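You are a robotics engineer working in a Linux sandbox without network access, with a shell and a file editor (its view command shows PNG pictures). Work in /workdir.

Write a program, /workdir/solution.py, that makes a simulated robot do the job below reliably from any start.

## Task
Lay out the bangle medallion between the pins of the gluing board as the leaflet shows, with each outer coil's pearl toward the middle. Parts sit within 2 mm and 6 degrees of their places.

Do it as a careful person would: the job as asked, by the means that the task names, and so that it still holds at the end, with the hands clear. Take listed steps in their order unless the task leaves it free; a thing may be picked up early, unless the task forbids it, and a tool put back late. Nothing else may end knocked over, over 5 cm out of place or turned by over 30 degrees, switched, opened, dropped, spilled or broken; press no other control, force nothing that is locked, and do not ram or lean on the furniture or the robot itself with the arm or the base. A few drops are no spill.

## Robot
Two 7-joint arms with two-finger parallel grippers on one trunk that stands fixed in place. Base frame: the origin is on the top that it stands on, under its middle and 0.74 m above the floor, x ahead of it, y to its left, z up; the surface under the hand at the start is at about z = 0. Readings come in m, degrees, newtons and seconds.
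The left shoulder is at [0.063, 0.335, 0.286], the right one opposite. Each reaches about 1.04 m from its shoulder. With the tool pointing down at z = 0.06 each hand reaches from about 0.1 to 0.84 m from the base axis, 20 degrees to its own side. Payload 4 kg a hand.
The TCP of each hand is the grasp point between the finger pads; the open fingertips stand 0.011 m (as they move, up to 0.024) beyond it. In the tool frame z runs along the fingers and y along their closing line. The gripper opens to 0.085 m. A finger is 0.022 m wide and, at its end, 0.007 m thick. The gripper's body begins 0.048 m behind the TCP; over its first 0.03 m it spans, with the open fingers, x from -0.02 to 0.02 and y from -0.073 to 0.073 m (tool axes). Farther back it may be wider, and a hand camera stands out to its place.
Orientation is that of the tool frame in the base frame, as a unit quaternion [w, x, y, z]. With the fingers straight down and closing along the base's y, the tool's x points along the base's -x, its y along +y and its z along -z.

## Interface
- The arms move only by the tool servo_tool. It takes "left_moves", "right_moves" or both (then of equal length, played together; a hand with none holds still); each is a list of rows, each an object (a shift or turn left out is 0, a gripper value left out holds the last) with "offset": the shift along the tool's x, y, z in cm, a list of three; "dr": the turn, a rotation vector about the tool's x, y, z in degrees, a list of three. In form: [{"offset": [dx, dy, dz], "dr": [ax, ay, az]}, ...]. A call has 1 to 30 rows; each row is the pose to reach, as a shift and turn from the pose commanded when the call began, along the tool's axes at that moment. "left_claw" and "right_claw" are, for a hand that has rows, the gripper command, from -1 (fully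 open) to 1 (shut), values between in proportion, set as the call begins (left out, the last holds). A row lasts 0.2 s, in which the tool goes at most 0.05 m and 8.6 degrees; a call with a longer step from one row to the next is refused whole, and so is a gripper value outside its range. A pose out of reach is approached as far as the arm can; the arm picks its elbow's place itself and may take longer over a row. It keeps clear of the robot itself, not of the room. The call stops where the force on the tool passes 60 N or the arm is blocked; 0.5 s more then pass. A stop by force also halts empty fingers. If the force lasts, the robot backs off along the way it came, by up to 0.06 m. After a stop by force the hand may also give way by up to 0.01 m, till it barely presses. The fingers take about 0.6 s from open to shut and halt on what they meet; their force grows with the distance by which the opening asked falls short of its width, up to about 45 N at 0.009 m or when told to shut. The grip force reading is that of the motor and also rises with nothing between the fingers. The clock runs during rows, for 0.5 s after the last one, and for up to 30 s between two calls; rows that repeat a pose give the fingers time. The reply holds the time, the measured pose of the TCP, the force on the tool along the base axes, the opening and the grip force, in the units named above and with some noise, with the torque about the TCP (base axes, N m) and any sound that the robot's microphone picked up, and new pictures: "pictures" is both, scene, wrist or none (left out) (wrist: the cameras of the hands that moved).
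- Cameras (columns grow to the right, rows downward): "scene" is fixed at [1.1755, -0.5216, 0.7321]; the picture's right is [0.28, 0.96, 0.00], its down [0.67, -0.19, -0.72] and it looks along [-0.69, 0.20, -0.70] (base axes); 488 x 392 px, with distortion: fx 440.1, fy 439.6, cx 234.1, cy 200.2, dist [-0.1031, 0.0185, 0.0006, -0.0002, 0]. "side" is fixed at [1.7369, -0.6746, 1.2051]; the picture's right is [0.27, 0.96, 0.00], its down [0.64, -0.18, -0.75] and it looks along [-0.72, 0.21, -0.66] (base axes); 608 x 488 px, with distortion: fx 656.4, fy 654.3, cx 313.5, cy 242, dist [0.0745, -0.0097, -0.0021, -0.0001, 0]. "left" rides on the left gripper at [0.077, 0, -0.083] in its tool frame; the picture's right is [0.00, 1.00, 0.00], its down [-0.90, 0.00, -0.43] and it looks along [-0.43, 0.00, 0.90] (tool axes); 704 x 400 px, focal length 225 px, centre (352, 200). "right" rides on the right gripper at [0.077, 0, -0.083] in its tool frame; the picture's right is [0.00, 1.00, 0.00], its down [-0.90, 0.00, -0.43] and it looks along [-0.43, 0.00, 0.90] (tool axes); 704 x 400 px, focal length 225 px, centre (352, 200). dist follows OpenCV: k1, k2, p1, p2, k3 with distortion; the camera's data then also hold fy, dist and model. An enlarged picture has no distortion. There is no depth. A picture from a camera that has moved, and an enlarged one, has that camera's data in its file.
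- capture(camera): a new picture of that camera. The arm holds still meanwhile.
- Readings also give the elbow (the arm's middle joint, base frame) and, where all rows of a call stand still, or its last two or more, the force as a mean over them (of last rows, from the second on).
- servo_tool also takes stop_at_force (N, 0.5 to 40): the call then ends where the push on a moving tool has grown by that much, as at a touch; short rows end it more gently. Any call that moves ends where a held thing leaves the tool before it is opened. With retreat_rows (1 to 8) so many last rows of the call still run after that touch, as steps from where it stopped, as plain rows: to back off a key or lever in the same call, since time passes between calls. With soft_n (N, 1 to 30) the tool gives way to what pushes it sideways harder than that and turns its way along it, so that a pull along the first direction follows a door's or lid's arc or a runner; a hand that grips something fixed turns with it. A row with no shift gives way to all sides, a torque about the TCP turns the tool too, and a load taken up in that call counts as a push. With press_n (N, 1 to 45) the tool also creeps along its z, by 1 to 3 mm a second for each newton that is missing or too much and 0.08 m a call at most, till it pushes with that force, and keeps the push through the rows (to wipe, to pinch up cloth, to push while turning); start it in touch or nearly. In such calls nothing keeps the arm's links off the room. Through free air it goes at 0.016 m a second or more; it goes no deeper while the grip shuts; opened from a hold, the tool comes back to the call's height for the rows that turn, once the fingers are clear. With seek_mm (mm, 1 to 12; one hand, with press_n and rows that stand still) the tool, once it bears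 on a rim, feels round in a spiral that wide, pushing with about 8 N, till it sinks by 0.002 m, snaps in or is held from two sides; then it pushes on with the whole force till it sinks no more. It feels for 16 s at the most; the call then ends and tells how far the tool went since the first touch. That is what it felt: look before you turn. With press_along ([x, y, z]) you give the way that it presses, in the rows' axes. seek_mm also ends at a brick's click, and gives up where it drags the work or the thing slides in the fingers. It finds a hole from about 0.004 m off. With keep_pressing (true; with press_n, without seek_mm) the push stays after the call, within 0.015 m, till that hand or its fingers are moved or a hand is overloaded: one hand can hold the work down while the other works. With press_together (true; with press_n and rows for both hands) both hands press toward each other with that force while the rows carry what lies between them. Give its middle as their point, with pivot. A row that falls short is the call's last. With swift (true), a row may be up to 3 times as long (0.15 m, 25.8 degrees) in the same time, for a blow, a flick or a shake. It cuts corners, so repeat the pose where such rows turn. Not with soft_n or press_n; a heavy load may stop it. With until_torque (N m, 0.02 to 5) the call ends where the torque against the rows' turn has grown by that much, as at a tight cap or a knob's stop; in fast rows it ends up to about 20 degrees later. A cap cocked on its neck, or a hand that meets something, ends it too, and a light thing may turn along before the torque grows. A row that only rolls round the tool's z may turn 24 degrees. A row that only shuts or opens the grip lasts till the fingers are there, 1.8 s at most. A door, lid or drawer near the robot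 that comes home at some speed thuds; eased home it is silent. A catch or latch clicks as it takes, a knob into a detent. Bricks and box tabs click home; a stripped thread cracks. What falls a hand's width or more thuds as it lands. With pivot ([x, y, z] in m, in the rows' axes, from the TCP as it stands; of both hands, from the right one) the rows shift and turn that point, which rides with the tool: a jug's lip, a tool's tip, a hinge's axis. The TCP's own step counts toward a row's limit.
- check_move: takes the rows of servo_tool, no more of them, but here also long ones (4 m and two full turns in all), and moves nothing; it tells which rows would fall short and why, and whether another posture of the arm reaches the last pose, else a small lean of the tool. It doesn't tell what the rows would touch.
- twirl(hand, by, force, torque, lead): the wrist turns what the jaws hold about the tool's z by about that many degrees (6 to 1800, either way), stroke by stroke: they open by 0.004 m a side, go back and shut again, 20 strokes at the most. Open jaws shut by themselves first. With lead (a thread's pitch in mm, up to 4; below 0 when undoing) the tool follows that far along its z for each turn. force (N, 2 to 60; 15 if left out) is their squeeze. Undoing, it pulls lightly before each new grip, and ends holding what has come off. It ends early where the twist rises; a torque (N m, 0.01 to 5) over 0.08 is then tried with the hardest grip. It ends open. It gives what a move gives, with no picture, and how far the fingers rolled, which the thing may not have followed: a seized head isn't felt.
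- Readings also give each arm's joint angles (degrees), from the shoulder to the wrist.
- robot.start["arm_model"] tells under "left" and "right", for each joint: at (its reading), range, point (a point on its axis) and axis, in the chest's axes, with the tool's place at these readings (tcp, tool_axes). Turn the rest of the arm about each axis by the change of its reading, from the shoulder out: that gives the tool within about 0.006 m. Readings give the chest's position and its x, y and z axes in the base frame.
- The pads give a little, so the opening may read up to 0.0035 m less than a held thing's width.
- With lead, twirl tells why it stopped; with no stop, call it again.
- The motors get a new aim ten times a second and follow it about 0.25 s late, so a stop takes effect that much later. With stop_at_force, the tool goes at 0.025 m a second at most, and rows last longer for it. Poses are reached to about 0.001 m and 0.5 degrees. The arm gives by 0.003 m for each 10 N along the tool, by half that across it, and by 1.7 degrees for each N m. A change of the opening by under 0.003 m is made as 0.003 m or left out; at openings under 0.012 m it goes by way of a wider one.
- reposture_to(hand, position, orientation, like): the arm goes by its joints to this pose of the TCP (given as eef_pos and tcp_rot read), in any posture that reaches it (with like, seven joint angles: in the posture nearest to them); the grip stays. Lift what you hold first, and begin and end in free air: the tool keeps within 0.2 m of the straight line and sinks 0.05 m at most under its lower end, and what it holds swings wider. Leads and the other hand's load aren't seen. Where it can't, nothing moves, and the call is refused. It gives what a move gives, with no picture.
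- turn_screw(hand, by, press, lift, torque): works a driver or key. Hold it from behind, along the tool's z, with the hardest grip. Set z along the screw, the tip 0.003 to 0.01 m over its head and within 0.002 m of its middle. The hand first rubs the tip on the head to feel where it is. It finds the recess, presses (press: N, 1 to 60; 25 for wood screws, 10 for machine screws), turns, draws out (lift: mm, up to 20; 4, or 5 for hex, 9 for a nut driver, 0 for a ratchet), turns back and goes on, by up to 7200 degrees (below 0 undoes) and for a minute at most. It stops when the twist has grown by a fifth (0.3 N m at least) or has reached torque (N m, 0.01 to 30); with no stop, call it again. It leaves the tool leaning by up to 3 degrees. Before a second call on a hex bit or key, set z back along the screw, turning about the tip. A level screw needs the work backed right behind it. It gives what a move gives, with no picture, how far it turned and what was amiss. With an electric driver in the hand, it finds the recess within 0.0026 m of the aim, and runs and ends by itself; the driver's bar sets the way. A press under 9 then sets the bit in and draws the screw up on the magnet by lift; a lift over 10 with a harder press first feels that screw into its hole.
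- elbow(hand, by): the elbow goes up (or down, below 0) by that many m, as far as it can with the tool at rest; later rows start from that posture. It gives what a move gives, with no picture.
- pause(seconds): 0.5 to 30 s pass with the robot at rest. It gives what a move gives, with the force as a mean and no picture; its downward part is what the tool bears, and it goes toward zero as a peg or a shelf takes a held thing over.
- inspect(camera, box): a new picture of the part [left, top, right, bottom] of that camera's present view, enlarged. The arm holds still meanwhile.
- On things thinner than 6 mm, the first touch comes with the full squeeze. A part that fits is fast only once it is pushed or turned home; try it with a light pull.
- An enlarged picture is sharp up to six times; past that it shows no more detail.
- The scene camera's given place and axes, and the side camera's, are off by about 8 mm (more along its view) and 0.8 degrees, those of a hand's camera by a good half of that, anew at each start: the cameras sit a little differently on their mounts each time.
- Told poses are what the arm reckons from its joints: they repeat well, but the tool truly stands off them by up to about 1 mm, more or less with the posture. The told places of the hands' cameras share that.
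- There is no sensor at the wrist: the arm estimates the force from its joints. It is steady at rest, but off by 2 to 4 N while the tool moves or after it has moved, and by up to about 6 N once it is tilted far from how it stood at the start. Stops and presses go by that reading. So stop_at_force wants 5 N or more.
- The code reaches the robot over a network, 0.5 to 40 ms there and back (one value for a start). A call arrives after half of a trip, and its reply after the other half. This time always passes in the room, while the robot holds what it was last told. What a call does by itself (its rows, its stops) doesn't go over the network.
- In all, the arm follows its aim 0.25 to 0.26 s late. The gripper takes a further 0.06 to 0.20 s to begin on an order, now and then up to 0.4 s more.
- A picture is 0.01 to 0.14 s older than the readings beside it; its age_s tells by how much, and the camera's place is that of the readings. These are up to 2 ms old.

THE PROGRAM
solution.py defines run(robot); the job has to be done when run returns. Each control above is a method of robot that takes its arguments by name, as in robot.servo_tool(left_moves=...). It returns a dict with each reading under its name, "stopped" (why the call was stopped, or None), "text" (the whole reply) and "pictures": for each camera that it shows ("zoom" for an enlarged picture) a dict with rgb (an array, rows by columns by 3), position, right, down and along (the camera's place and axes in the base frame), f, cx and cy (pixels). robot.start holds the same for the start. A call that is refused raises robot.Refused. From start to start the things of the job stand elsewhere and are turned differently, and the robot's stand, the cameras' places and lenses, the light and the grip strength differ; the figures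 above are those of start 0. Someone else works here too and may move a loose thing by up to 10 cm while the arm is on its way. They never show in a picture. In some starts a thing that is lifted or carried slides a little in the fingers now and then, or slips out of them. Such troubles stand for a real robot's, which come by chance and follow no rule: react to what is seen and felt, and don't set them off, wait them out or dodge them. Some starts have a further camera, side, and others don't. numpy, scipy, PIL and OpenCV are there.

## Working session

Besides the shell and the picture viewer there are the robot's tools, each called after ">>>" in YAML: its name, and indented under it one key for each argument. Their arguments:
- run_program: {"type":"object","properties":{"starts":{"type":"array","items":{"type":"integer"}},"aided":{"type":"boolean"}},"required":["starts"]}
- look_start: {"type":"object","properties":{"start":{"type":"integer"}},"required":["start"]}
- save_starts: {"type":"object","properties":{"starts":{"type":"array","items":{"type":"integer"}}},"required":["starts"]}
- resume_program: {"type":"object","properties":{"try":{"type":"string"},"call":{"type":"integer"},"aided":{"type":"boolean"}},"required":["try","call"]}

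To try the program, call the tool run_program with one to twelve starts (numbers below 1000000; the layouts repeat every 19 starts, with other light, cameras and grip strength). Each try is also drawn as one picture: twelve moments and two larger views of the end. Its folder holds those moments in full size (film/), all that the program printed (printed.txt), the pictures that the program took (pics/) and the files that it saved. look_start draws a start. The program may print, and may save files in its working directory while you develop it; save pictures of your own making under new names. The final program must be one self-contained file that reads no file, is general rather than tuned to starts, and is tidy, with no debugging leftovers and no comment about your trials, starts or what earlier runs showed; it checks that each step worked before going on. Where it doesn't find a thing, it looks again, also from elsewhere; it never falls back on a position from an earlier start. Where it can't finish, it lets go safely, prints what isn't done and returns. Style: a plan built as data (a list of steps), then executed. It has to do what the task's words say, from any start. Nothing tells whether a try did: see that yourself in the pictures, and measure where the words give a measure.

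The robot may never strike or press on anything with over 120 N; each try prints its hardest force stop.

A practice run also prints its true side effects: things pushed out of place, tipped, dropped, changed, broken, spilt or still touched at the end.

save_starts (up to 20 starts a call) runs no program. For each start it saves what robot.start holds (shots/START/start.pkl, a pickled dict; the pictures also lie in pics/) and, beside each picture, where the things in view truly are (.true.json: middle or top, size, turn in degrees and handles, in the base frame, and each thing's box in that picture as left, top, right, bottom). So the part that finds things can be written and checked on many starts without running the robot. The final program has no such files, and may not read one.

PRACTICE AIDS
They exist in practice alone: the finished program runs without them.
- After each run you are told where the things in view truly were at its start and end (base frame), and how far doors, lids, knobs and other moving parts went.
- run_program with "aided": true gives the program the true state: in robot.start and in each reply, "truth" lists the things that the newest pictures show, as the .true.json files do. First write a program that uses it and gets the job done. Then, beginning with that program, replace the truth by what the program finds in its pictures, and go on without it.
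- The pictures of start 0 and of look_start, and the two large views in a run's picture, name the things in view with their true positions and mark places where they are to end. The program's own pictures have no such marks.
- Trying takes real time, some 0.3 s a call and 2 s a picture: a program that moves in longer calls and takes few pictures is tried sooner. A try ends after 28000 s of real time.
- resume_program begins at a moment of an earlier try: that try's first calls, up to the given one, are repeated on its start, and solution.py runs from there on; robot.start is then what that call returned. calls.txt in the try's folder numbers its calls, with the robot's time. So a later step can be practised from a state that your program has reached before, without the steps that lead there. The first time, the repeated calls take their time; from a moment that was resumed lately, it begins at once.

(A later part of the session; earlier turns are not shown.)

View /workdir/dev/a.png

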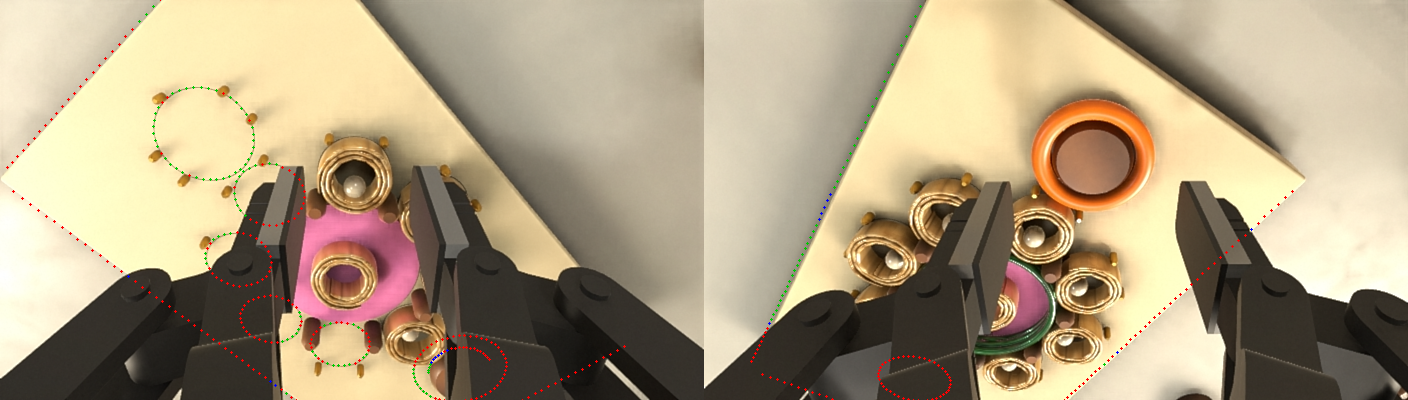

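```bash
cd /workdir; ls; ls dev src; cat src/40_board.py; cat src/30_fit.py
```

```text
__pycache__
dev
pics
runs
shots
solution.py
src
start0
dev:
a.png
b.png
ba0.pkl
ba0.py
bl.pkl
build.sh
coil011.pkl
coilcal.pkl
cp.pkl
crop.py
e.py
env.py
exp1.py
final_check.py
final_v1.py
gr.py
hook.py
lay.py
leaflet.png
lib0.py
m1.png
m2.png
mkres.py
pics.py
pins.py
polar.npy
q.py
rect.py
show.py
sp.py
sp2.py
src_030
sub.py
t1.py
t10.py
t11.py
t12.py
t13.py
t14.py
t15.py
t16.py
t17.py
t18.py
t19.py
t2.py
t20.py
t21.py
t22.py
t23.py
t3.py
t30.py
t31.py
t32.py
t33.py
t34.py
t35.py
t36.py
t37.py
t4.py
t40.py
t41.py
t42.py
t43.py
t44.py
t45.py
t46.py
t47.py
t48.py
t5.py
t50.py
t51.py
t52.py
t53.py
t54.py
t55.py
t56.py
t57.py
t58.py
t59.py
t6.py
t60.py
t61.py
t62.py
t63.py
t64.py
t65.py
t66.py
t67.py
t68.py
t69.py
t7.py
t8.py
t9.py
tr.sh
ut.py
x1.py
x2.py
x3.py
x4.py

src:
00_head.py
10_geometry.py
20_view.py
30_fit.py
40_board.py
45_parts.py
50_arm.py
60_ground.py
70_plan.py
80_job.py
# ---------------------------------------------------------------- the board

# The board's frame lies in the middle of its top, with x toward the post.
BOARD_HEIGHT = 18.0
BOARD_HALF = np.array([130.0, 80.0])
CREAM = np.array([0.12, 0.05, -0.17])    # its log colour, less the brightness
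SLOT_ANGLES = np.arange(8) * 45.0
SLOTS = 49.1 * toward(SLOT_ANGLES)
POST = np.array([88.93, 0, 0])
NEST = np.array([-85.6, 0, 0])
THICK_PINS = 38.5 * toward(SLOT_ANGLES + 22.5)
THIN_PINS = np.vstack([63.95 * toward(SLOT_ANGLES + 9.75), 63.95 * toward(SLOT_ANGLES - 9.75),
                       NEST + 21.45 * toward(np.array([70, 110, 180, 250, 290.0]))])
# Rows of x, y, radius and height.
PINS = np.array([(*pin[:2], *size) for pins, size in (
    (THICK_PINS, (4.2, 10.5)), (THICK_PINS, (3.2, 13)), (THIN_PINS, (1.6, 5.5)), ([POST], (16, 5.5))) for pin in pins])
PRINTED_CIRCLES = [(np.zeros(3), 33.4), (POST, 23.9), (NEST, 19.9), *((slot, 14.9) for slot in SLOTS)]


def board_curves(view, board, taken):
    """The printed circles and the post's foot but for the seats taken, and the edges seen against the table."""
    def free(centre):
        return all(apart(pose(centre), seat) > 5 for seat in taken)

    curves = [circle(radius, int(2.2 * radius), centre, contrast=0.06, ground=(0.12, 0.58))
              for centre, radius in PRINTED_CIRCLES if free(centre)]
    eye = origin(inverse(board) @ view.camera)
    if free(POST):
        facing = bearing(eye - POST) + np.linspace(-80, 80, 24)
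        curves.append(Curve(POST + 16 * toward(facing), toward(facing + 90), BROWN, 0.2, 1, blur=0.4))
    for quarter in range(4):
        outward, along = toward(90.0 * quarter), toward(90.0 * quarter + 90)
        distance, half = np.roll(BOARD_HALF, quarter)
        if eye @ outward < distance - 5:
            points = distance * outward + np.outer(np.arange(8 - half, half - 7, 4), along)
            curves.append(Curve(points, np.tile(along, (len(points), 1)), WARM, 0.08, 1, -0.35, (-0.3, 0.58), 0.8))
    return curves


def likeness(samples, pattern):
    samples = samples - samples.mean(-1, keepdims=True)
    return samples @ unit(pattern - pattern.mean()) / (length(samples) + 1e-3)


def spot_board(view, around, half, step):
    """How well the best place for the board matches the view (1 at best), and that rough pose."""
    chart = Chart(view, level([*around[:2], BOARD_HEIGHT]), half, step)
    spots = lattice(np.arange(-146, 147, 4), np.arange(-94, 95, 4), [0])
    inside = (np.abs(spots[:, :2]) < BOARD_HALF).all(1)
    brown = (length(spots - POST) < 16) | (length(spots[:, None] - THICK_PINS).min(1) < 4.5)
    warm, bright, dusky = chart.tone(WARM), chart.tone(BRIGHT), chart.tone(BROWN)
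    yaws = np.arange(0, 360, step)
    offsets = apply(about(Z, yaws), spots - POST)[..., :2] / step
    best = (0.0, chart.frame)
    for cell in chart.peaks(chart.band(dusky, 0, 13) - chart.band(dusky, 21, 30), 15, 0.2)[:20]:
        scores = (likeness(chart.read(warm, cell + offsets), inside + 1.5 * brown)
                  - likeness(chart.read(bright, cell + offsets[:, inside]), 1.0 * brown[inside])) / 2
        if scores.max() > best[0]:
            best = (scores.max(), chart.frame_at(cell, yaws[scores.argmax()]) @ pose(-POST))
    return best


def refit_board(view, guess, taken=()):
    """The board's pose in a view, from a guess that may be off by a finger's width."""
    curves, shifts = board_curves(view, guess, taken), lattice([-8, 0, 8], [-8, 0, 8], [0])
    return best_fit(fit([view], curves, start, (10, 8, 1.5, 5), (5, 3, 2, 1.2, 0.8)) for start in guess @ pose(shifts))


def solve_mount(sightings):
    """The camera's mount and the board's pose that best agree with pairs of (told camera, board in camera)."""
    marks = lattice([-60, 60], [-40, 40], [0])
    first = sightings[0][0] @ sightings[0][1]

    def unpack(values):
        return pose(values[:3], values[3:6]), level(values[6:9], values[9])

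    def misses(values):
        mount, board = unpack(values)
        seen = [apply(told @ mount @ board_seen, marks) - apply(board, marks) for told, board_seen in sightings]
        return np.concatenate([np.ravel(seen), values[:3] / 8, values[3:6], [values[8] - BOARD_HEIGHT]])

    answer = optimize.least_squares(misses, [0] * 6 + [*origin(first), yaw_of(first)], loss="soft_l1")
    return unpack(answer.x)


# ---------------------------------------------------------------- fitting outlines to pictures

@dataclass
class Curve:
    """A dark line (side 0), or a border whose tone is higher inside (1) or outside (-1); with no tone, any border."""
    points: np.ndarray
    tangents: np.ndarray
    tone: tuple = BRIGHT
    contrast: float = 0.08
    side: int = 0
    swell: float = 0.0          # the border of a tube or ball lies this far out from the points
    ground: tuple = (-9, 9)     # the warmth allowed on both sides of it
    blur: float = 0.0           # for a border with broad, even ground on both sides
    upper: bool = False         # only where it faces upward, for a thing that lies on others of its colour


@dataclass
class Fit:
    frame: np.ndarray
    share: float                # of the curves' points in view, those that the pictures bear out
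    count: int


def best_fit(fits):
    return max(fits, key=lambda found: found.count)


def circle(radius, count, centre=(0, 0, 0), **traits):
    angles = np.arange(count) * 360 / count
    return Curve(centre + radius * toward(angles), toward(angles + 90), **traits)


def trace(view, curve, frame, reach):
    """Seek a curve within reach of where the frame puts it.

    Gives a row for each point found: the point, the normal of the plane of sight in which it
    was found and that plane's distance from the base origin; also how many points were in view.
    """
    eye = origin(view.camera)
    points, tangents = apply(frame, curve.points), curve.tangents @ frame[:3, :3].T
    outward = unit(np.cross(tangents, eye - points))
    step = max(view.grain(origin(frame)) / 2, 0.05)
    flank = max(int(round(max(1.5 * curve.blur, 0.3 if curve.side else 0.55) / step)), 3 if curve.side else 5)
    span = int(reach / step) + 2
    offsets = np.arange(-span - flank, span + flank + 1) * step + curve.swell
    colours = view.colours(points[:, None] + offsets[:, None] * outward[:, None])
    if curve.blur:
        colours = ndimage.gaussian_filter1d(colours, curve.blur / step, axis=1, mode="nearest")
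    inner, middle, outer = colours[:, :-2 * flank], colours[:, flank:-flank], colours[:, 2 * flank:]
    if curve.tone is None:
        strength = shape = length(inner - outer)
    elif curve.side:
        strength = shape = curve.side * (inner - outer) @ curve.tone
    else:
        strength = np.minimum((inner - middle) @ curve.tone, (outer - middle) @ curve.tone)
        shape = ((inner + outer) / 2 - middle) @ curve.tone
    allowed = (colours @ WARM > curve.ground[0]) & (colours @ WARM < curve.ground[1])
    strength = np.where(allowed[:, :-2 * flank] & allowed[:, 2 * flank:], strength, 0)
    nearness = 1 - 0.4 * np.abs(np.arange(-span, span + 1)) / span
    best = np.clip(np.argmax(np.nan_to_num(strength) * nearness, 1), 1, 2 * span - 1)
    rows = np.arange(len(points))
    before, at, after = (shape[rows, best + k] for k in (-1, 0, 1))
    nudge = np.clip(0.5 * (before - after) / np.minimum(before - 2 * at + after, -1e-6), -2, 2)
    in_view = np.isfinite(middle[:, span, 0]) & (curve.side * outward[:, 2] > (0.1 if curve.upper else -2))
    found = in_view & (strength[rows, best] > curve.contrast) & np.isfinite(nudge)
    spots = points + (offsets[best + flank] + step * nudge)[:, None] * outward
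    normals = unit(np.cross(tangents, eye - spots))
    table = np.column_stack([curve.points, normals, normals @ eye - curve.swell])
    return table[found], int(in_view.sum())


def fit(views, curves, guess, slack, reaches):
    """Refine a pose on the views. slack tells how far the guess may be off in its own axes: across, up, lean, yaw."""
    axes = np.kron(np.eye(2), guess[:3, :3])
    stiffness = axes * np.array(slack, float)[[0, 0, 1, 2, 2, 3]] ** -2 @ axes.T
    frame = guess
    for reach in reaches:
        traces = [trace(view, curve, frame, reach) for view in views for curve in curves]
        local, normals, distances = np.split(np.vstack([table for table, _ in traces]), [3, 6], 1)
        for _ in range(6):
            points = apply(frame, local)
            misses = (normals * points).sum(1) - distances[:, 0]
            slopes = np.hstack([normals, np.radians(np.cross(points - origin(frame), normals))])
            weighted = slopes.T * 6 / (1 + (4 * misses / reach) ** 2)
            drift = np.append(origin(frame) - origin(guess), turn_of(frame @ inverse(guess)))
            change = -np.linalg.solve(weighted @ slopes + stiffness, weighted @ misses + stiffness @ drift)
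            frame = pose(origin(frame) + change[:3], change[3:]) @ pose(-origin(frame)) @ frame
    count = int((np.abs(misses) < 0.45 * reaches[-1]).sum())
    return Fit(frame, count / max(sum(seen for _, seen in traces), 1), count)
```

```bash
cd /workdir; cat src/80_job.py
```

```text
# ---------------------------------------------------------------- the work

class Job:
    def __init__(self, robot):
        self.robot = robot
        self.arm = self.board = self.leaflet = None
        self.views = []     # those of the last survey
        self.rests, self.stands, self.loose = [], [], []
        self.fallen = []    # where a part that has left the fingers may lie
        self.laid, self.doubtful = [], set()    # steps; the doubtful ones lie only near their seats
        self.held = None    # a Part whose frame is given in the tool's
        self.grips = []     # the tool poses at which the present step has taken hold so far
        self.awkward = []   # the places at which it has found parts that it can't get at
        self.handled = False    # whether a part has been moved since the review began

    # ------------------------------------------------------------ getting ready

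    def prepare(self):
        """Find the board, give the work to the nearer arm, calibrate its camera and survey the table."""
        pictures = self.robot.start["pictures"].values()
        guesses = sorted((spot_board(View(picture), (400, 0), 900, 2.0) for picture in pictures), key=lambda g: -g[0])
        arms = [Arm(self.robot, side) for side in ("left", "right")]
        for _, self.board in guesses:
            self.arm, idle = sorted(arms, key=lambda arm: length(arm.shoulder - origin(self.board)))
            try:
                idle.park()
                self.arm.lift(LOOK_HEIGHT)
                self.arm.sweep(tool_pose([*origin(self.board)[:2], LOOK_HEIGHT], self.outward() + 90))
                self.arm.home = self.arm.reply
                self.seek_board()
                self.calibrate()
                self.survey()
                return
            except Setback as setback:
                print(f"Getting ready: {setback}.")
        raise Setback("the work can't be made out")

    def outward(self):
        return bearing(origin(self.board) - self.arm.shoulder)

    def seek_board(self):
        """Find the board roughly. With parts on it its two ends look alike, and then the lesser turn counts."""
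        for twist in (90, 270):
            self.travel(self.arm.viewpoint(origin(self.board), 330, self.outward() + twist, ahead=12), opening=WIDEST)
            score, board = spot_board(self.arm.look(), origin(self.board), 300, 1.0)
            if score > (0.3 if self.laid else 0.55):
                reverse = self.laid and abs(yaw_of(inverse(self.board) @ board)) > 90
                self.board = board @ about(Z, 180 if reverse else 0)
                return
        raise Setback("the gluing board isn't in sight")

    def look_over_board(self):
        """Measure the board's place from above, seeking it first if it has been moved."""
        for _ in range(2):
            view = self.look_down_at(self.board, 125)
            found = view and refit_board(view, self.board, self.taken())
            if found and found.share > 0.5:
                self.board = level(origin(found.frame), yaw_of(found.frame))
                return
            self.seek_board()
        raise Setback("the board's marks can't be made out")

    def calibrate(self):
        """Look at the board from all round to learn how the camera sits on the hand."""
        arm, sightings = self.arm, []
        for twist, tilt in ((90, 0), (135, -25), (180, 0), (225, 20), (270, 0)):
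            arm.sweep(arm.viewpoint(origin(self.board), 200, self.outward() + twist, tilt, 10))
            view = arm.look(origin(self.board), 85)
            found = refit_board(view, self.board)
            if found.count > 120:
                sightings.append((view.told, inverse(view.camera) @ found.frame))
                arm.mount, self.board = solve_mount(sightings)
                patch = apply(found.frame, lattice(*[np.arange(-20, 21, 4)] * 2, [0]))
                colour = np.nanmedian(view.colours(patch[None])[0], 0)
                arm.cast = arm.cast + colour - colour.mean() - CREAM
        if len(sightings) < 4:
            raise Setback("the board's marks can't be made out")

    def survey(self):
        """Map the leaflet, the holders and the loose parts from above the board."""
        arm, middle, views, points = self.arm, origin(self.board) * [1, 1, 0], [], []
        arm.move(raised(arm.tool, 30), pace=15, opening=WIDEST)
        for twist, shifts in ((270, (-1, 1)), (90, (1, -1))):
            heading, pair = self.outward() + twist, []
            for shift in shifts:
                aside = shift * toward(self.outward())
                self.travel(arm.viewpoint(middle + 50 * aside, 400, heading))
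                pair.append(arm.look())
                views.append(arm.look(middle + 200 * aside + 130 * toward(heading), 210))
            points.append(stereo_points(*pair))
        if self.leaflet is None:
            points = np.vstack(points)
            self.leaflet = find_leaflet(points[length(points[:, :2] - middle[:2]) < WORK_HALF + 100])
        self.views, self.loose = views, [part for part in self.loose if part.traced]
        for kind in dict.fromkeys(step.kind for step in PLAN):
            missing = (sum(step.kind is kind and step not in self.laid for step in PLAN)
                       - sum(part.kind is kind for part in self.loose))
            for frame, view in islice(self.sightings(kind), max(missing, 0)):
                self.note(Part(kind, frame), view)

    def sightings(self, kind):
        """The frames at which the last survey may show a part not yet known, likeliest first, each with its view."""
        screen, given = self.relief(0), []
        finds = [(score + 0.15 * (height == BOARD_HEIGHT) + 0.1 * (height == STAND_HEIGHT), frame, view)
                 for view in self.views for height in kind.levels
                 for score, frame in spot(view, kind, level([*origin(self.board)[:2], height]), WORK_HALF, 1.25)]
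        for _, frame, view in sorted(finds, key=lambda find: -find[0]):
            sight = np.linspace(origin(frame) + 25 * Z, origin(view.camera), 40)
            if (self.may_lie(frame) and self.is_new(kind, frame) and screen.gap(np.eye(4), sight) > 0
                    and all(apart(frame, other) > 14 for other in given)):
                given.append(frame)
                yield frame, view

    def taken(self):
        """Where the parts lie, in the board's frame."""
        return [step.seat for step in self.laid] + [inverse(self.board) @ part.frame for part in self.loose]

    def may_lie(self, frame):
        """Whether a frame has the board's height just where it is over the board."""
        local = origin(inverse(self.board) @ frame)
        return (np.abs(local[:2]) < BOARD_HALF).all() == (origin(frame)[2] > BOARD_HEIGHT - 1)

    def is_new(self, kind, frame):
        """Whether a part there would be none of those known, nor a piece of one."""
        alike = {COIL: (COIL, CENTRE), PEARL: (PEARL, COIL)}.get(kind, (kind,))
        loose = [part.frame for part in self.loose if part.kind in alike]
        laid = [self.board @ step.seat for step in self.laid if step.kind in alike]
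        on_top = 0.65 * kind.body[0][1]
        return (all(apart(frame, other) > 0.7 * kind.radius + 12 for other in loose)
                and all(apart(frame, other) > 12 or origin(frame - other)[2] > on_top for other in laid))

    def note(self, part, view):
        """Enter a loose part, and the holder that it lies on."""
        self.loose.append(part)
        if part.kind is PEARL and part.traced:
            self.stands = [other for other in self.stands if apart(other, part.frame) > 16]
            if abs(origin(part.frame)[2] - STAND_HEIGHT) < 2:
                self.stands.append(level([*origin(part.frame)[:2], 0]))
        rest = find_rest(view, part.frame) if part.kind is BANGLE else None
        if rest is not None:
            self.rests = [other for other in self.rests if apart(other, rest) > 40] + [rest]

    def relief(self, margin, without=None):
        relief = Relief(origin(self.board), margin)
        relief.add_block(self.board, BOARD_HALF, 0)
        relief.add_post(pose(self.arm.shoulder), 55, 0)
        for x, y, radius, height in PINS:
            relief.add_post(self.board @ pose((x, y, 0)), radius, height)
        for stand in self.stands:
            relief.add_post(stand, 14, STAND_HEIGHT)
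        for rest in self.rests:
            relief.add_block(rest, (60, 25), 7)
            for side in (-1, 1):
                relief.add_block(rest @ pose(17 * side * Y), (60, 3), REST_HEIGHT)
        for part in self.loose + [Part(step.kind, self.board @ step.seat) for step in self.laid]:
            for radius, height in part.kind.body if part is not without else ():
                relief.add_post(part.frame, radius, height)
        if self.leaflet is not None:
            relief.add_leaflet(*self.leaflet)
        return relief

    # ------------------------------------------------------------ moving about

    def travel(self, goal, **options):
        """Move through free air, by way of another pose if something stands in the straight way."""
        self.arm.straighten()
        arm, start, relief = self.arm, self.arm.tool, self.relief(2)
        widths = (arm.opening, options.get("opening", arm.opening))
        skin = hand_skin(min(widths), max(widths))
        if self.held:
            skin = np.vstack([skin, apply(self.held.frame, circle(self.held.kind.radius, 16).points)])
        room = min(6, relief.gap(start, skin) - 1, relief.gap(goal, skin) - 1)

        def clear(first, second):
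            poses = arm.path(first, second, 10)
            return arm.spans(poses[:-1]).all() and relief.gap(poses, skin).min() > room

        pace = 25 if self.held else 40
        if not clear(start, goal):
            straight = arm.path(start, goal, 10)
            shifts = pose(lattice(*[np.arange(-150, 151, 50)] * 2, (0, 25, 70, 150)))
            stops = np.concatenate([shifts @ end for end in (start, straight[len(straight) // 2], goal)])
            detours = length(origin(stops - start)) + length(origin(stops - goal)) + origin(stops)[:, 2]
            usable = arm.spans(stops) & (relief.gap(stops, skin) > room)
            stop = next((stop for stop in stops[usable][np.argsort(detours[usable])]
                         if clear(start, stop) and clear(stop, goal)), None)
            if stop is None:
                raise Setback("there is no clear way")
            arm.sweep(stop, pace)
        arm.sweep(goal, pace, **options)

    def go_over(self, frame, slant=3, twist=None):
        """Bring the camera close over a frame, as near that slant and twist as there is room for; whether there is."""
        arm = self.arm
        heading, tilt, distance = lattice(np.arange(0, 360, 10), np.arange(-50, 21, 10), (165, 200, 250, 320)).T
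        tools = arm.viewpoint(origin(frame), distance, heading, tilt, np.clip(slant - tilt, 3, 30))
        cost = arm.strain(tools) + distance / 25 + np.abs(arm.twist_of(tools) - (twist or arm.twist_of(arm.tool))) / 60
        cost[self.relief(4).gap(tools, hand_skin(30, WIDEST)) < 15] = np.inf
        if np.isfinite(cost.min()):
            self.travel(tools[cost.argmin()], opening=WIDEST)
        return np.isfinite(cost.min())

    def look_down_at(self, frame, radius, slant=3, twist=None):
        return self.arm.look(origin(frame), radius) if self.go_over(frame, slant, twist) else None

    def hover(self, tool):
        """The pose straight above at which the hand and its load pass over the work."""
        lowest = apply(tool, hand_skin(0, 0))[:, 2].min()
        if self.held:
            lowest = min(lowest, origin(tool @ self.held.frame)[2])
        return raised(tool, max(CARRY_HEIGHT - lowest, 12))

    # ------------------------------------------------------------ choosing poses

    def releases(self, step, held, reliefs):
        """The tool poses that leave a part held like this on its seat, and their costs."""
        seats = self.board @ step.seat @ about(Z, np.arange(0, 360, 360 if step.keyed else 7.5))
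        tools = seats @ inverse(held)
        skin = hand_skin(step.kind.width, step.kind.width + RELEASE_ROOM)
        drop, wary_drop = (np.maximum(1.0 - relief.gap(tools, skin), 0.4) for relief in reliefs)
        tools = raised(tools, drop)
        cost = self.arm.strain(tools) + (drop + 0.2 * wary_drop) * (2 if step.keyed else 0.2)
        return tools, np.where(drop < LONGEST_DROP, cost, np.inf)

    def grips_on(self, part):
        """The tool poses that could take the part, were it alone, and their costs."""
        arm, kind = self.arm, part.kind
        heading, tilt, aside, depth = lattice(
            np.arange(0, 360, 5), np.arange(-55, 46, 5), (-1, -0.8, 0, 0.8, 1), (0.75, 1, 1.4, 1.8)).T
        cost = 3 * aside ** 2 + 8 * np.abs(depth - 1) + np.maximum(tilt, 0) / 3
        aside, depth = aside * (PAD_HALF - 0.8 * kind.bite), depth * kind.bite
        contact = np.column_stack([aside, 0 * tilt, fingertip(kind.width) - depth])
        tools = tool_pose(origin(part.frame @ pose(kind.waist * Z)), heading, tilt) @ pose(-contact)
        cost += arm.strain(tools) + np.abs(arm.twist_of(tools) - arm.twist_of(arm.tool)) / 120
        cost += 60 * np.abs(tools[:, :3, 1] @ part.frame[:3, 2])
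        for earlier in self.grips:
            cost += 8 * (apart(tools, earlier) < 30) * (np.abs(wrapped(heading - heading_of(earlier))) < 20)
        corners = apply(inverse(part.frame) @ tools, lattice([-PAD_HALF, PAD_HALF], [0], [fingertip(kind.width)]))
        usable = np.isfinite(cost + arm.strain(raised(tools, 40))) & (corners[..., 2].min(1) >= kind.lowest)
        return tools[usable], cost[usable]

    def choose_grip(self, step, part):
        """The tool pose and the opening that take the part best, given what stands about it and where it has to go."""
        tools, plain_cost = self.grips_on(part)
        close, near, wide = (self.relief(margin, part) for margin in MARGINS)
        least, best, width = np.inf, None, part.kind.width
        for room, surcharge in APPROACHES:
            cost, skin = plain_cost + surcharge, hand_skin(width, width + room)
            for batch in np.array_split(np.argsort(cost), len(cost) // 100 + 1):
                if not len(batch) or cost[batch[0]] >= least:
                    break
                lack = np.maximum(0.5 - close.gap(tools[batch], skin), 0)
                cost[batch] += np.where(lack > part.kind.graze, np.inf, 10 * lack)
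                for relief, penalty in ((near, 5), (wide, 3)):
                    cost[batch] += np.where(relief.gap(tools[batch], skin) < 0.5, penalty, 0)
                for index in batch[cost[batch] < least]:
                    held = inverse(tools[index]) @ part.frame
                    total = cost[index] + self.releases(step, held, (close, near))[1].min()
                    if total < least:
                        least, best = total, (tools[index], width + room)
< truncated lines 261-275 >
...):
        """A loose part of this kind near a frame, at whatever height and lean it lies; or None."""
        guesses = [level([*origin(near)[:2], height]) for height in kind.levels]
        guesses = [near] + [guess for guess in guesses if self.may_lie(guess)]
        if kind is COIL:
            guesses += list(guesses[-1] @ TUMBLES)
        fits, new = [], []
        for found in filter(None, (locate(view, kind, guess, doubt) for guess in guesses)):
            fits.append(found)
            new.append(self.is_new(kind, found.frame))
            if new[-1] and found.share > 0.93:
                break
        best = [found for found, is_new in zip(fits, new) if is_new and all(
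            other.count <= found.count or apart(other.frame, found.frame) > 12 for other in fits)]
        return Part(kind, best_fit(best).frame, traced=True) if best else None

    def leads(self, step):
        """Places to seek the step's part: where it fell or was last seen, then those that a new survey shows."""
        def preference(part):
            return (sum(apart(part.frame, place) < 10 for place in self.awkward), not part.traced,
                    apart(part.frame, self.board @ step.seat))

        def known():
            for part in sorted((part for part in self.loose if part.kind is step.kind), key=preference):
                self.loose.remove(part)
                yield part.frame

        fallen, self.fallen = self.fallen, []
        yield from fallen or islice(known(), 1)
        self.survey()
        yield from known()
        yield from (frame for frame, _ in islice(self.sightings(step.kind), 8))

    def seek(self, step):
        """A loose part for the step, seen from close by; or None."""
        for lead in self.leads(step):
            view = self.look_down_at(lead, step.kind.radius + 22, step.kind.slant)
            part = view and self.make_out(view, step.kind, lead, 14)
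            if part:
                self.note(part, view)
                return part
        return None

    def find(self, step):
        part = self.seek(step)
        if not part:
            raise Setback(f"no loose {step.kind.name} is in sight")
        return part

    def behold(self, kind, frame):
        """The part at about that frame, seen from where the hand is; or None."""
        return locate(self.arm.look(origin(frame @ pose(kind.waist * Z)), kind.radius + 8), kind, frame)

    def pick(self, step, part):
        arm, kind = self.arm, part.kind
        for _ in range(3):
            (grip, opening), planned = self.choose_grip(step, part), part.frame
            try:
                self.travel(self.hover(grip), opening=opening)
            except Setback:
                self.grips.append(grip)
                raise
            found = self.behold(kind, planned)
            if not found:
                raise Setback("it is no longer where it was")
            part.frame = grounded(kind, steadied(found.frame, planned))
            if length(origin(part.frame - planned)) < 2.5 and length(turn_of(inverse(planned) @ part.frame)) < 5:
                break
        self.grips.append(pose(origin(part.frame - planned)) @ grip)
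        if not arm.lower(self.grips[-1]):
            raise Setback("the fingers met something")
        arm.grasp(kind.width, kind.force)
        if not arm.holds:
            arm.set_opening(opening)
            raise Setback("the fingers closed on nothing")
        self.held = Part(kind, inverse(arm.tool) @ part.frame)
        self.loose.remove(part)
        arm.move(self.hover(arm.aim), pace=10)

    def check_hold(self):
        """See how the part sits in the fingers now."""
        frame = self.arm.tool @ self.held.frame
        found = self.behold(self.held.kind, frame) if self.arm.holds else None
        if not found:
            raise Setback("it isn't to be seen in the fingers")
        self.held.frame = inverse(self.arm.tool) @ steadied(found.frame, frame)

    def check_board(self, step):
        """Measure the board's place about a seat anew, in this posture of the arm."""
        view = self.arm.look(apply(self.board, [0.7 * origin(step.seat)])[0], 85)
        curves = board_curves(view, self.board, self.taken())
        found = fit([view], curves, self.board, (1.5, 0.7, 0.15, 0.7), (2.5, 1.5, 1, 0.7))
        if found.share < 0.3:
            raise Setback("the board isn't where it was")
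        self.board = level(origin(found.frame), yaw_of(found.frame))

    def place(self, step):
        arm = self.arm
        self.travel(self.hover(self.choose_release(step)))
        self.check_board(step)
        for _ in range(5):
            self.check_hold()
            goal = self.choose_release(step)
            height, turn = origin(arm.tool - goal)[2], length(turn_of(inverse(goal) @ arm.tool))
            if height < 1.5 and apart(arm.tool, goal) < 1.5 and turn < 2 and arm.settle(goal):
                break
            if height < 7:
                arm.move(raised(arm.aim, 10 - height), pace=10)
            arm.move(raised(goal, 10), pace=10)
            arm.settle(raised(goal, 10))
            if not arm.lower(goal):
                arm.move(raised(arm.tool, 8), pace=10)
        else:
            raise Setback("it doesn't go down between the pins")
        return self.let_go(self.board @ step.seat)

    def let_go(self, landing):
        """Open the fingers and lift them; gives the part, which counts as loose at its landing place."""
        part = Part(self.held.kind, landing, traced=True)
        self.arm.set_opening(part.kind.width + RELEASE_ROOM)
        self.held = None
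        self.loose.append(part)
        self.arm.move(self.hover(self.arm.aim), pace=8)
        return part

    def free_bangle(self, step, part):
        """Push a bangle that leans on a pin or a coil from within, up over those below it, till it falls home."""
        arm, lying = self.arm, inverse(self.board) @ part.frame
        self.travel(tool_pose(origin(self.board) + 65 * Z, self.outward() + 180), opening=CENTRE.width + 4.5)
        self.check_board(step)
        seat, frame = self.board @ step.seat, self.board @ lying
        downhill = bearing(origin(seat - frame) + 25 * frame[:3, 2])
        slack = np.sqrt(BANGLE_BORE ** 2 - (arm.opening / 2 + 7) ** 2) - PAD_HALF
        depth = max(origin(lying)[2] - BANGLE_BORE * np.sin(np.radians(lean_of(lying))) - 1, DISC + 1)
        middles = tool_pose(origin(self.board) + (depth + fingertip(arm.opening)) * Z, downhill + np.array([0, 180]))
        shift, climb = apart(frame, seat), max(origin(step.seat)[2] + 1 - depth, 0)
        beyond, rise = np.transpose([(-3 - shift, 0), (-shift, 0), (-shift / 2, climb / 2), (0, climb), (2.3, climb)])
        push = (pose(np.outer(slack + beyond, toward(downhill)) + np.outer(rise, Z))
                @ middles[arm.strain(middles).argmin()])
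        self.travel(self.hover(push[0]))
        if arm.lower(push[0]):
            arm.follow(push[1:], stop_at_force=8)
            arm.move(raised(push[0], climb), pace=3)
        arm.move(self.hover(arm.aim), pace=8)

    def roll_pearl(self, step, part):
        """Roll a pearl to the middle of its coil, under the edge of one tilted fingertip."""
        arm, miss = self.arm, origin(inverse(self.board @ step.seat) @ part.frame) * [1, 1, 0]
        way = ROLL_HEIGHT * Z + np.outer(np.linspace(1, -1, 5), miss * min(1, 3.5 / length(miss)))
        edge = np.array([-PAD_HALF, ROLL_OPENING / 2 + 3.5, fingertip(ROLL_OPENING)])

        def stroke():
            return tool_pose(apply(self.board @ step.seat, way), self.outward() + 180, -32) @ pose(-edge)

        self.travel(self.hover(stroke()[0]), opening=ROLL_OPENING)
        self.check_board(step)
        arm.move(raised(stroke()[0], 7), pace=10)
        arm.settle(raised(stroke()[0], 7))
        if arm.lower(stroke()[0]):
            arm.follow(stroke()[1:])
        arm.move(raised(arm.aim, 4), pace=1)
        arm.move(self.hover(arm.aim), pace=8)
        self.go_over(self.board @ step.seat)

    def pinch(self, step):
        """Shut the fingers about the seat from two sides; that centres a fluffy part better than sight can."""
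        arm, kind = self.arm, step.kind

        def around(turn):
            middle = origin(self.board @ step.seat) + (kind.waist - 5 + fingertip(kind.width)) * Z
            return tool_pose(middle, self.outward() + turn)

        for turn in (135, 225):
            self.travel(self.hover(around(turn)), opening=kind.width + 24)
            self.check_board(step)
            if arm.lower(around(turn)):
                arm.grasp(kind.width, kind.force)
                arm.set_opening(kind.width + 14)
            arm.move(self.hover(arm.aim), pace=8)
        self.go_over(self.board @ step.seat)

    def measure(self, step, part):
        """Measure a part that lies about its seat against the board; whether it is seen there."""
        if step.kind is BANGLE:
            views, guess = [], inverse(self.board) @ part.frame
            for twist in sorted((90, 270), key=lambda twist: abs(twist - self.arm.twist_of(self.arm.tool))):
                view = self.look_down_at(self.board @ step.seat, 45, 30, twist)
                if not view:
                    return False
                self.check_board(step)
                view.told = inverse(self.board) @ view.told
                views.append(view)
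            found = top_bangle(views, step.seat, guess)
        else:
            self.check_board(step)
            found = self.behold(step.kind, part.frame)
        if found:
            part.frame = self.board @ found.frame if step.kind is BANGLE else found.frame
        return bool(found)

    def attempt(self, step, lenience):
        """One try at a step; gives the part and whether it is then seen on its seat."""
        def done():
            return self.measure(step, part) and seated(step, self.board, part.frame, lenience)

        part = self.find(step)
        close = apart(part.frame, self.board @ step.seat) < 9
        if close and done():
            return part, True
        self.handled = True
        if close and step.kind is BANGLE:
            self.free_bangle(step, part)
        elif close and step.kind is PEARL:
            self.roll_pearl(step, part)
        elif not (close and step.pinched):
            self.pick(step, part)
            part = self.place(step)
        if step.pinched:
            self.pinch(step)
        part.frame = self.board @ step.seat
        return part, done()

    def recover(self):
        """Get the hand up and empty after a setback."""
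        arm, held = self.arm, self.held
        trail = arm.trail[::-2]
        arm.follow(arm.path(arm.aim, raised(arm.aim, 4), 4))
        if held and not arm.holds:
            self.held = None
            for tool in trail:
                below = level(origin(tool @ held.frame) * [1, 1, 0])
                if all(apart(below, other) > 10 for other in self.fallen):
                    self.fallen.append(raised(below, 0 if self.may_lie(below) else BOARD_HEIGHT))
        arm.straighten()
        arm.move(self.hover(arm.aim), pace=10)
        if self.held:
            self.travel(self.hover(self.grips[-1]))
            arm.lower(raised(self.grips[-1], 0.5))
            self.let_go(arm.tool @ held.frame)

    def work(self, step, leniences):
        """Carry out a step in as many attempts as there are leniences; after a setback, take stock and start afresh."""
        self.grips, self.awkward, setbacks, shaken = [], [], 0, False
        for lenience in leniences:
            try:
                if shaken:
                    self.recover()
                    self.look_over_board()
                if shaken and setbacks > 1:
                    self.survey()
                shaken = False
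                part, done = self.attempt(step, lenience)
                if done:
                    return self.enter(step, part)
                print(f"{step.name}: it doesn't lie on its seat yet.")
            except (Setback, self.robot.Refused) as setback:
                print(f"{step.name}: {setback}.")
                setbacks, shaken = setbacks + 1, True
        self.recover()
        part = self.find(step)
        if apart(part.frame, self.board @ step.seat) > 9:
            raise Setback(f"the {step.name} can't be laid")
        self.enter(step, part)
        self.doubtful.add(step)

    def enter(self, step, part):
        self.loose.remove(part)
        self.laid.append(step)
        self.doubtful.discard(step)

    def review(self):
        """Look at each part again and put it right if need be; whether all could be left as it was."""
        self.handled = False
        self.look_over_board()
        for step in PLAN:
            if not step.covered and step not in self.doubtful:
                self.laid.remove(step)
                self.loose.append(Part(step.kind, self.board @ step.seat, traced=True))
                self.work(step, MENDING)
        return not self.handled

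    def retire(self):
        """Let go of what is held and take the hand clear of the work."""
        try:
            self.recover()
            self.travel(tool_pose([*origin(self.board)[:2], 200], self.outward() + 180), opening=WIDEST)
        except (Setback, self.robot.Refused) as setback:
            print(f"The hand can't be taken clear: {setback}.")


def steadied(frame, earlier):
    """A part's new frame, its turn averaged with the earlier one where the change is within what pictures can tell."""
    turn = yaw_of(inverse(earlier) @ frame)
    return frame @ about(Z, -turn / 2) if abs(turn) < 4.5 else frame


def grounded(kind, frame):
    """A part's frame, brought halfway to the height that it must have if it lies flat at one of its levels."""
    misses = origin(frame)[2] - np.array(kind.levels)
    miss = misses[np.abs(misses).argmin()]
    return raised(frame, -0.5 * miss) if abs(miss) < 2 and lean_of(frame) < 3 else frame


def seated(step, board, frame, lenience):
    """Whether a part lies on its seat: within the step's own limits at lenience 0, within the task's at 1."""
    miss = inverse(board @ step.seat) @ frame
    misses = (apart(miss, pose()), abs(origin(miss)[2]), lean_of(miss), abs(yaw_of(miss)) * step.keyed)
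    limits = np.array([step.play, step.rise, 4.5, 3.5])
    return bool((misses < limits + lenience * (TOLERANCES - limits)).all())


def run(robot):
    job = Job(robot)
    try:
        job.prepare()
        for step in PLAN:
            if step.kind.elusive:
                job.seek(step)
        for step in PLAN:
            job.work(step, LAYING)
        for _ in range(2):
            if job.review():
                break
    except (Setback, robot.Refused) as setback:
        print(f"Stopping: {setback}.")
    job.retire()
    left = [step.name for step in PLAN if step not in job.laid or step in job.doubtful]
    print(f"Not done, or not seen to be: {', '.join(left)}." if left else "The medallion is laid out.")
```

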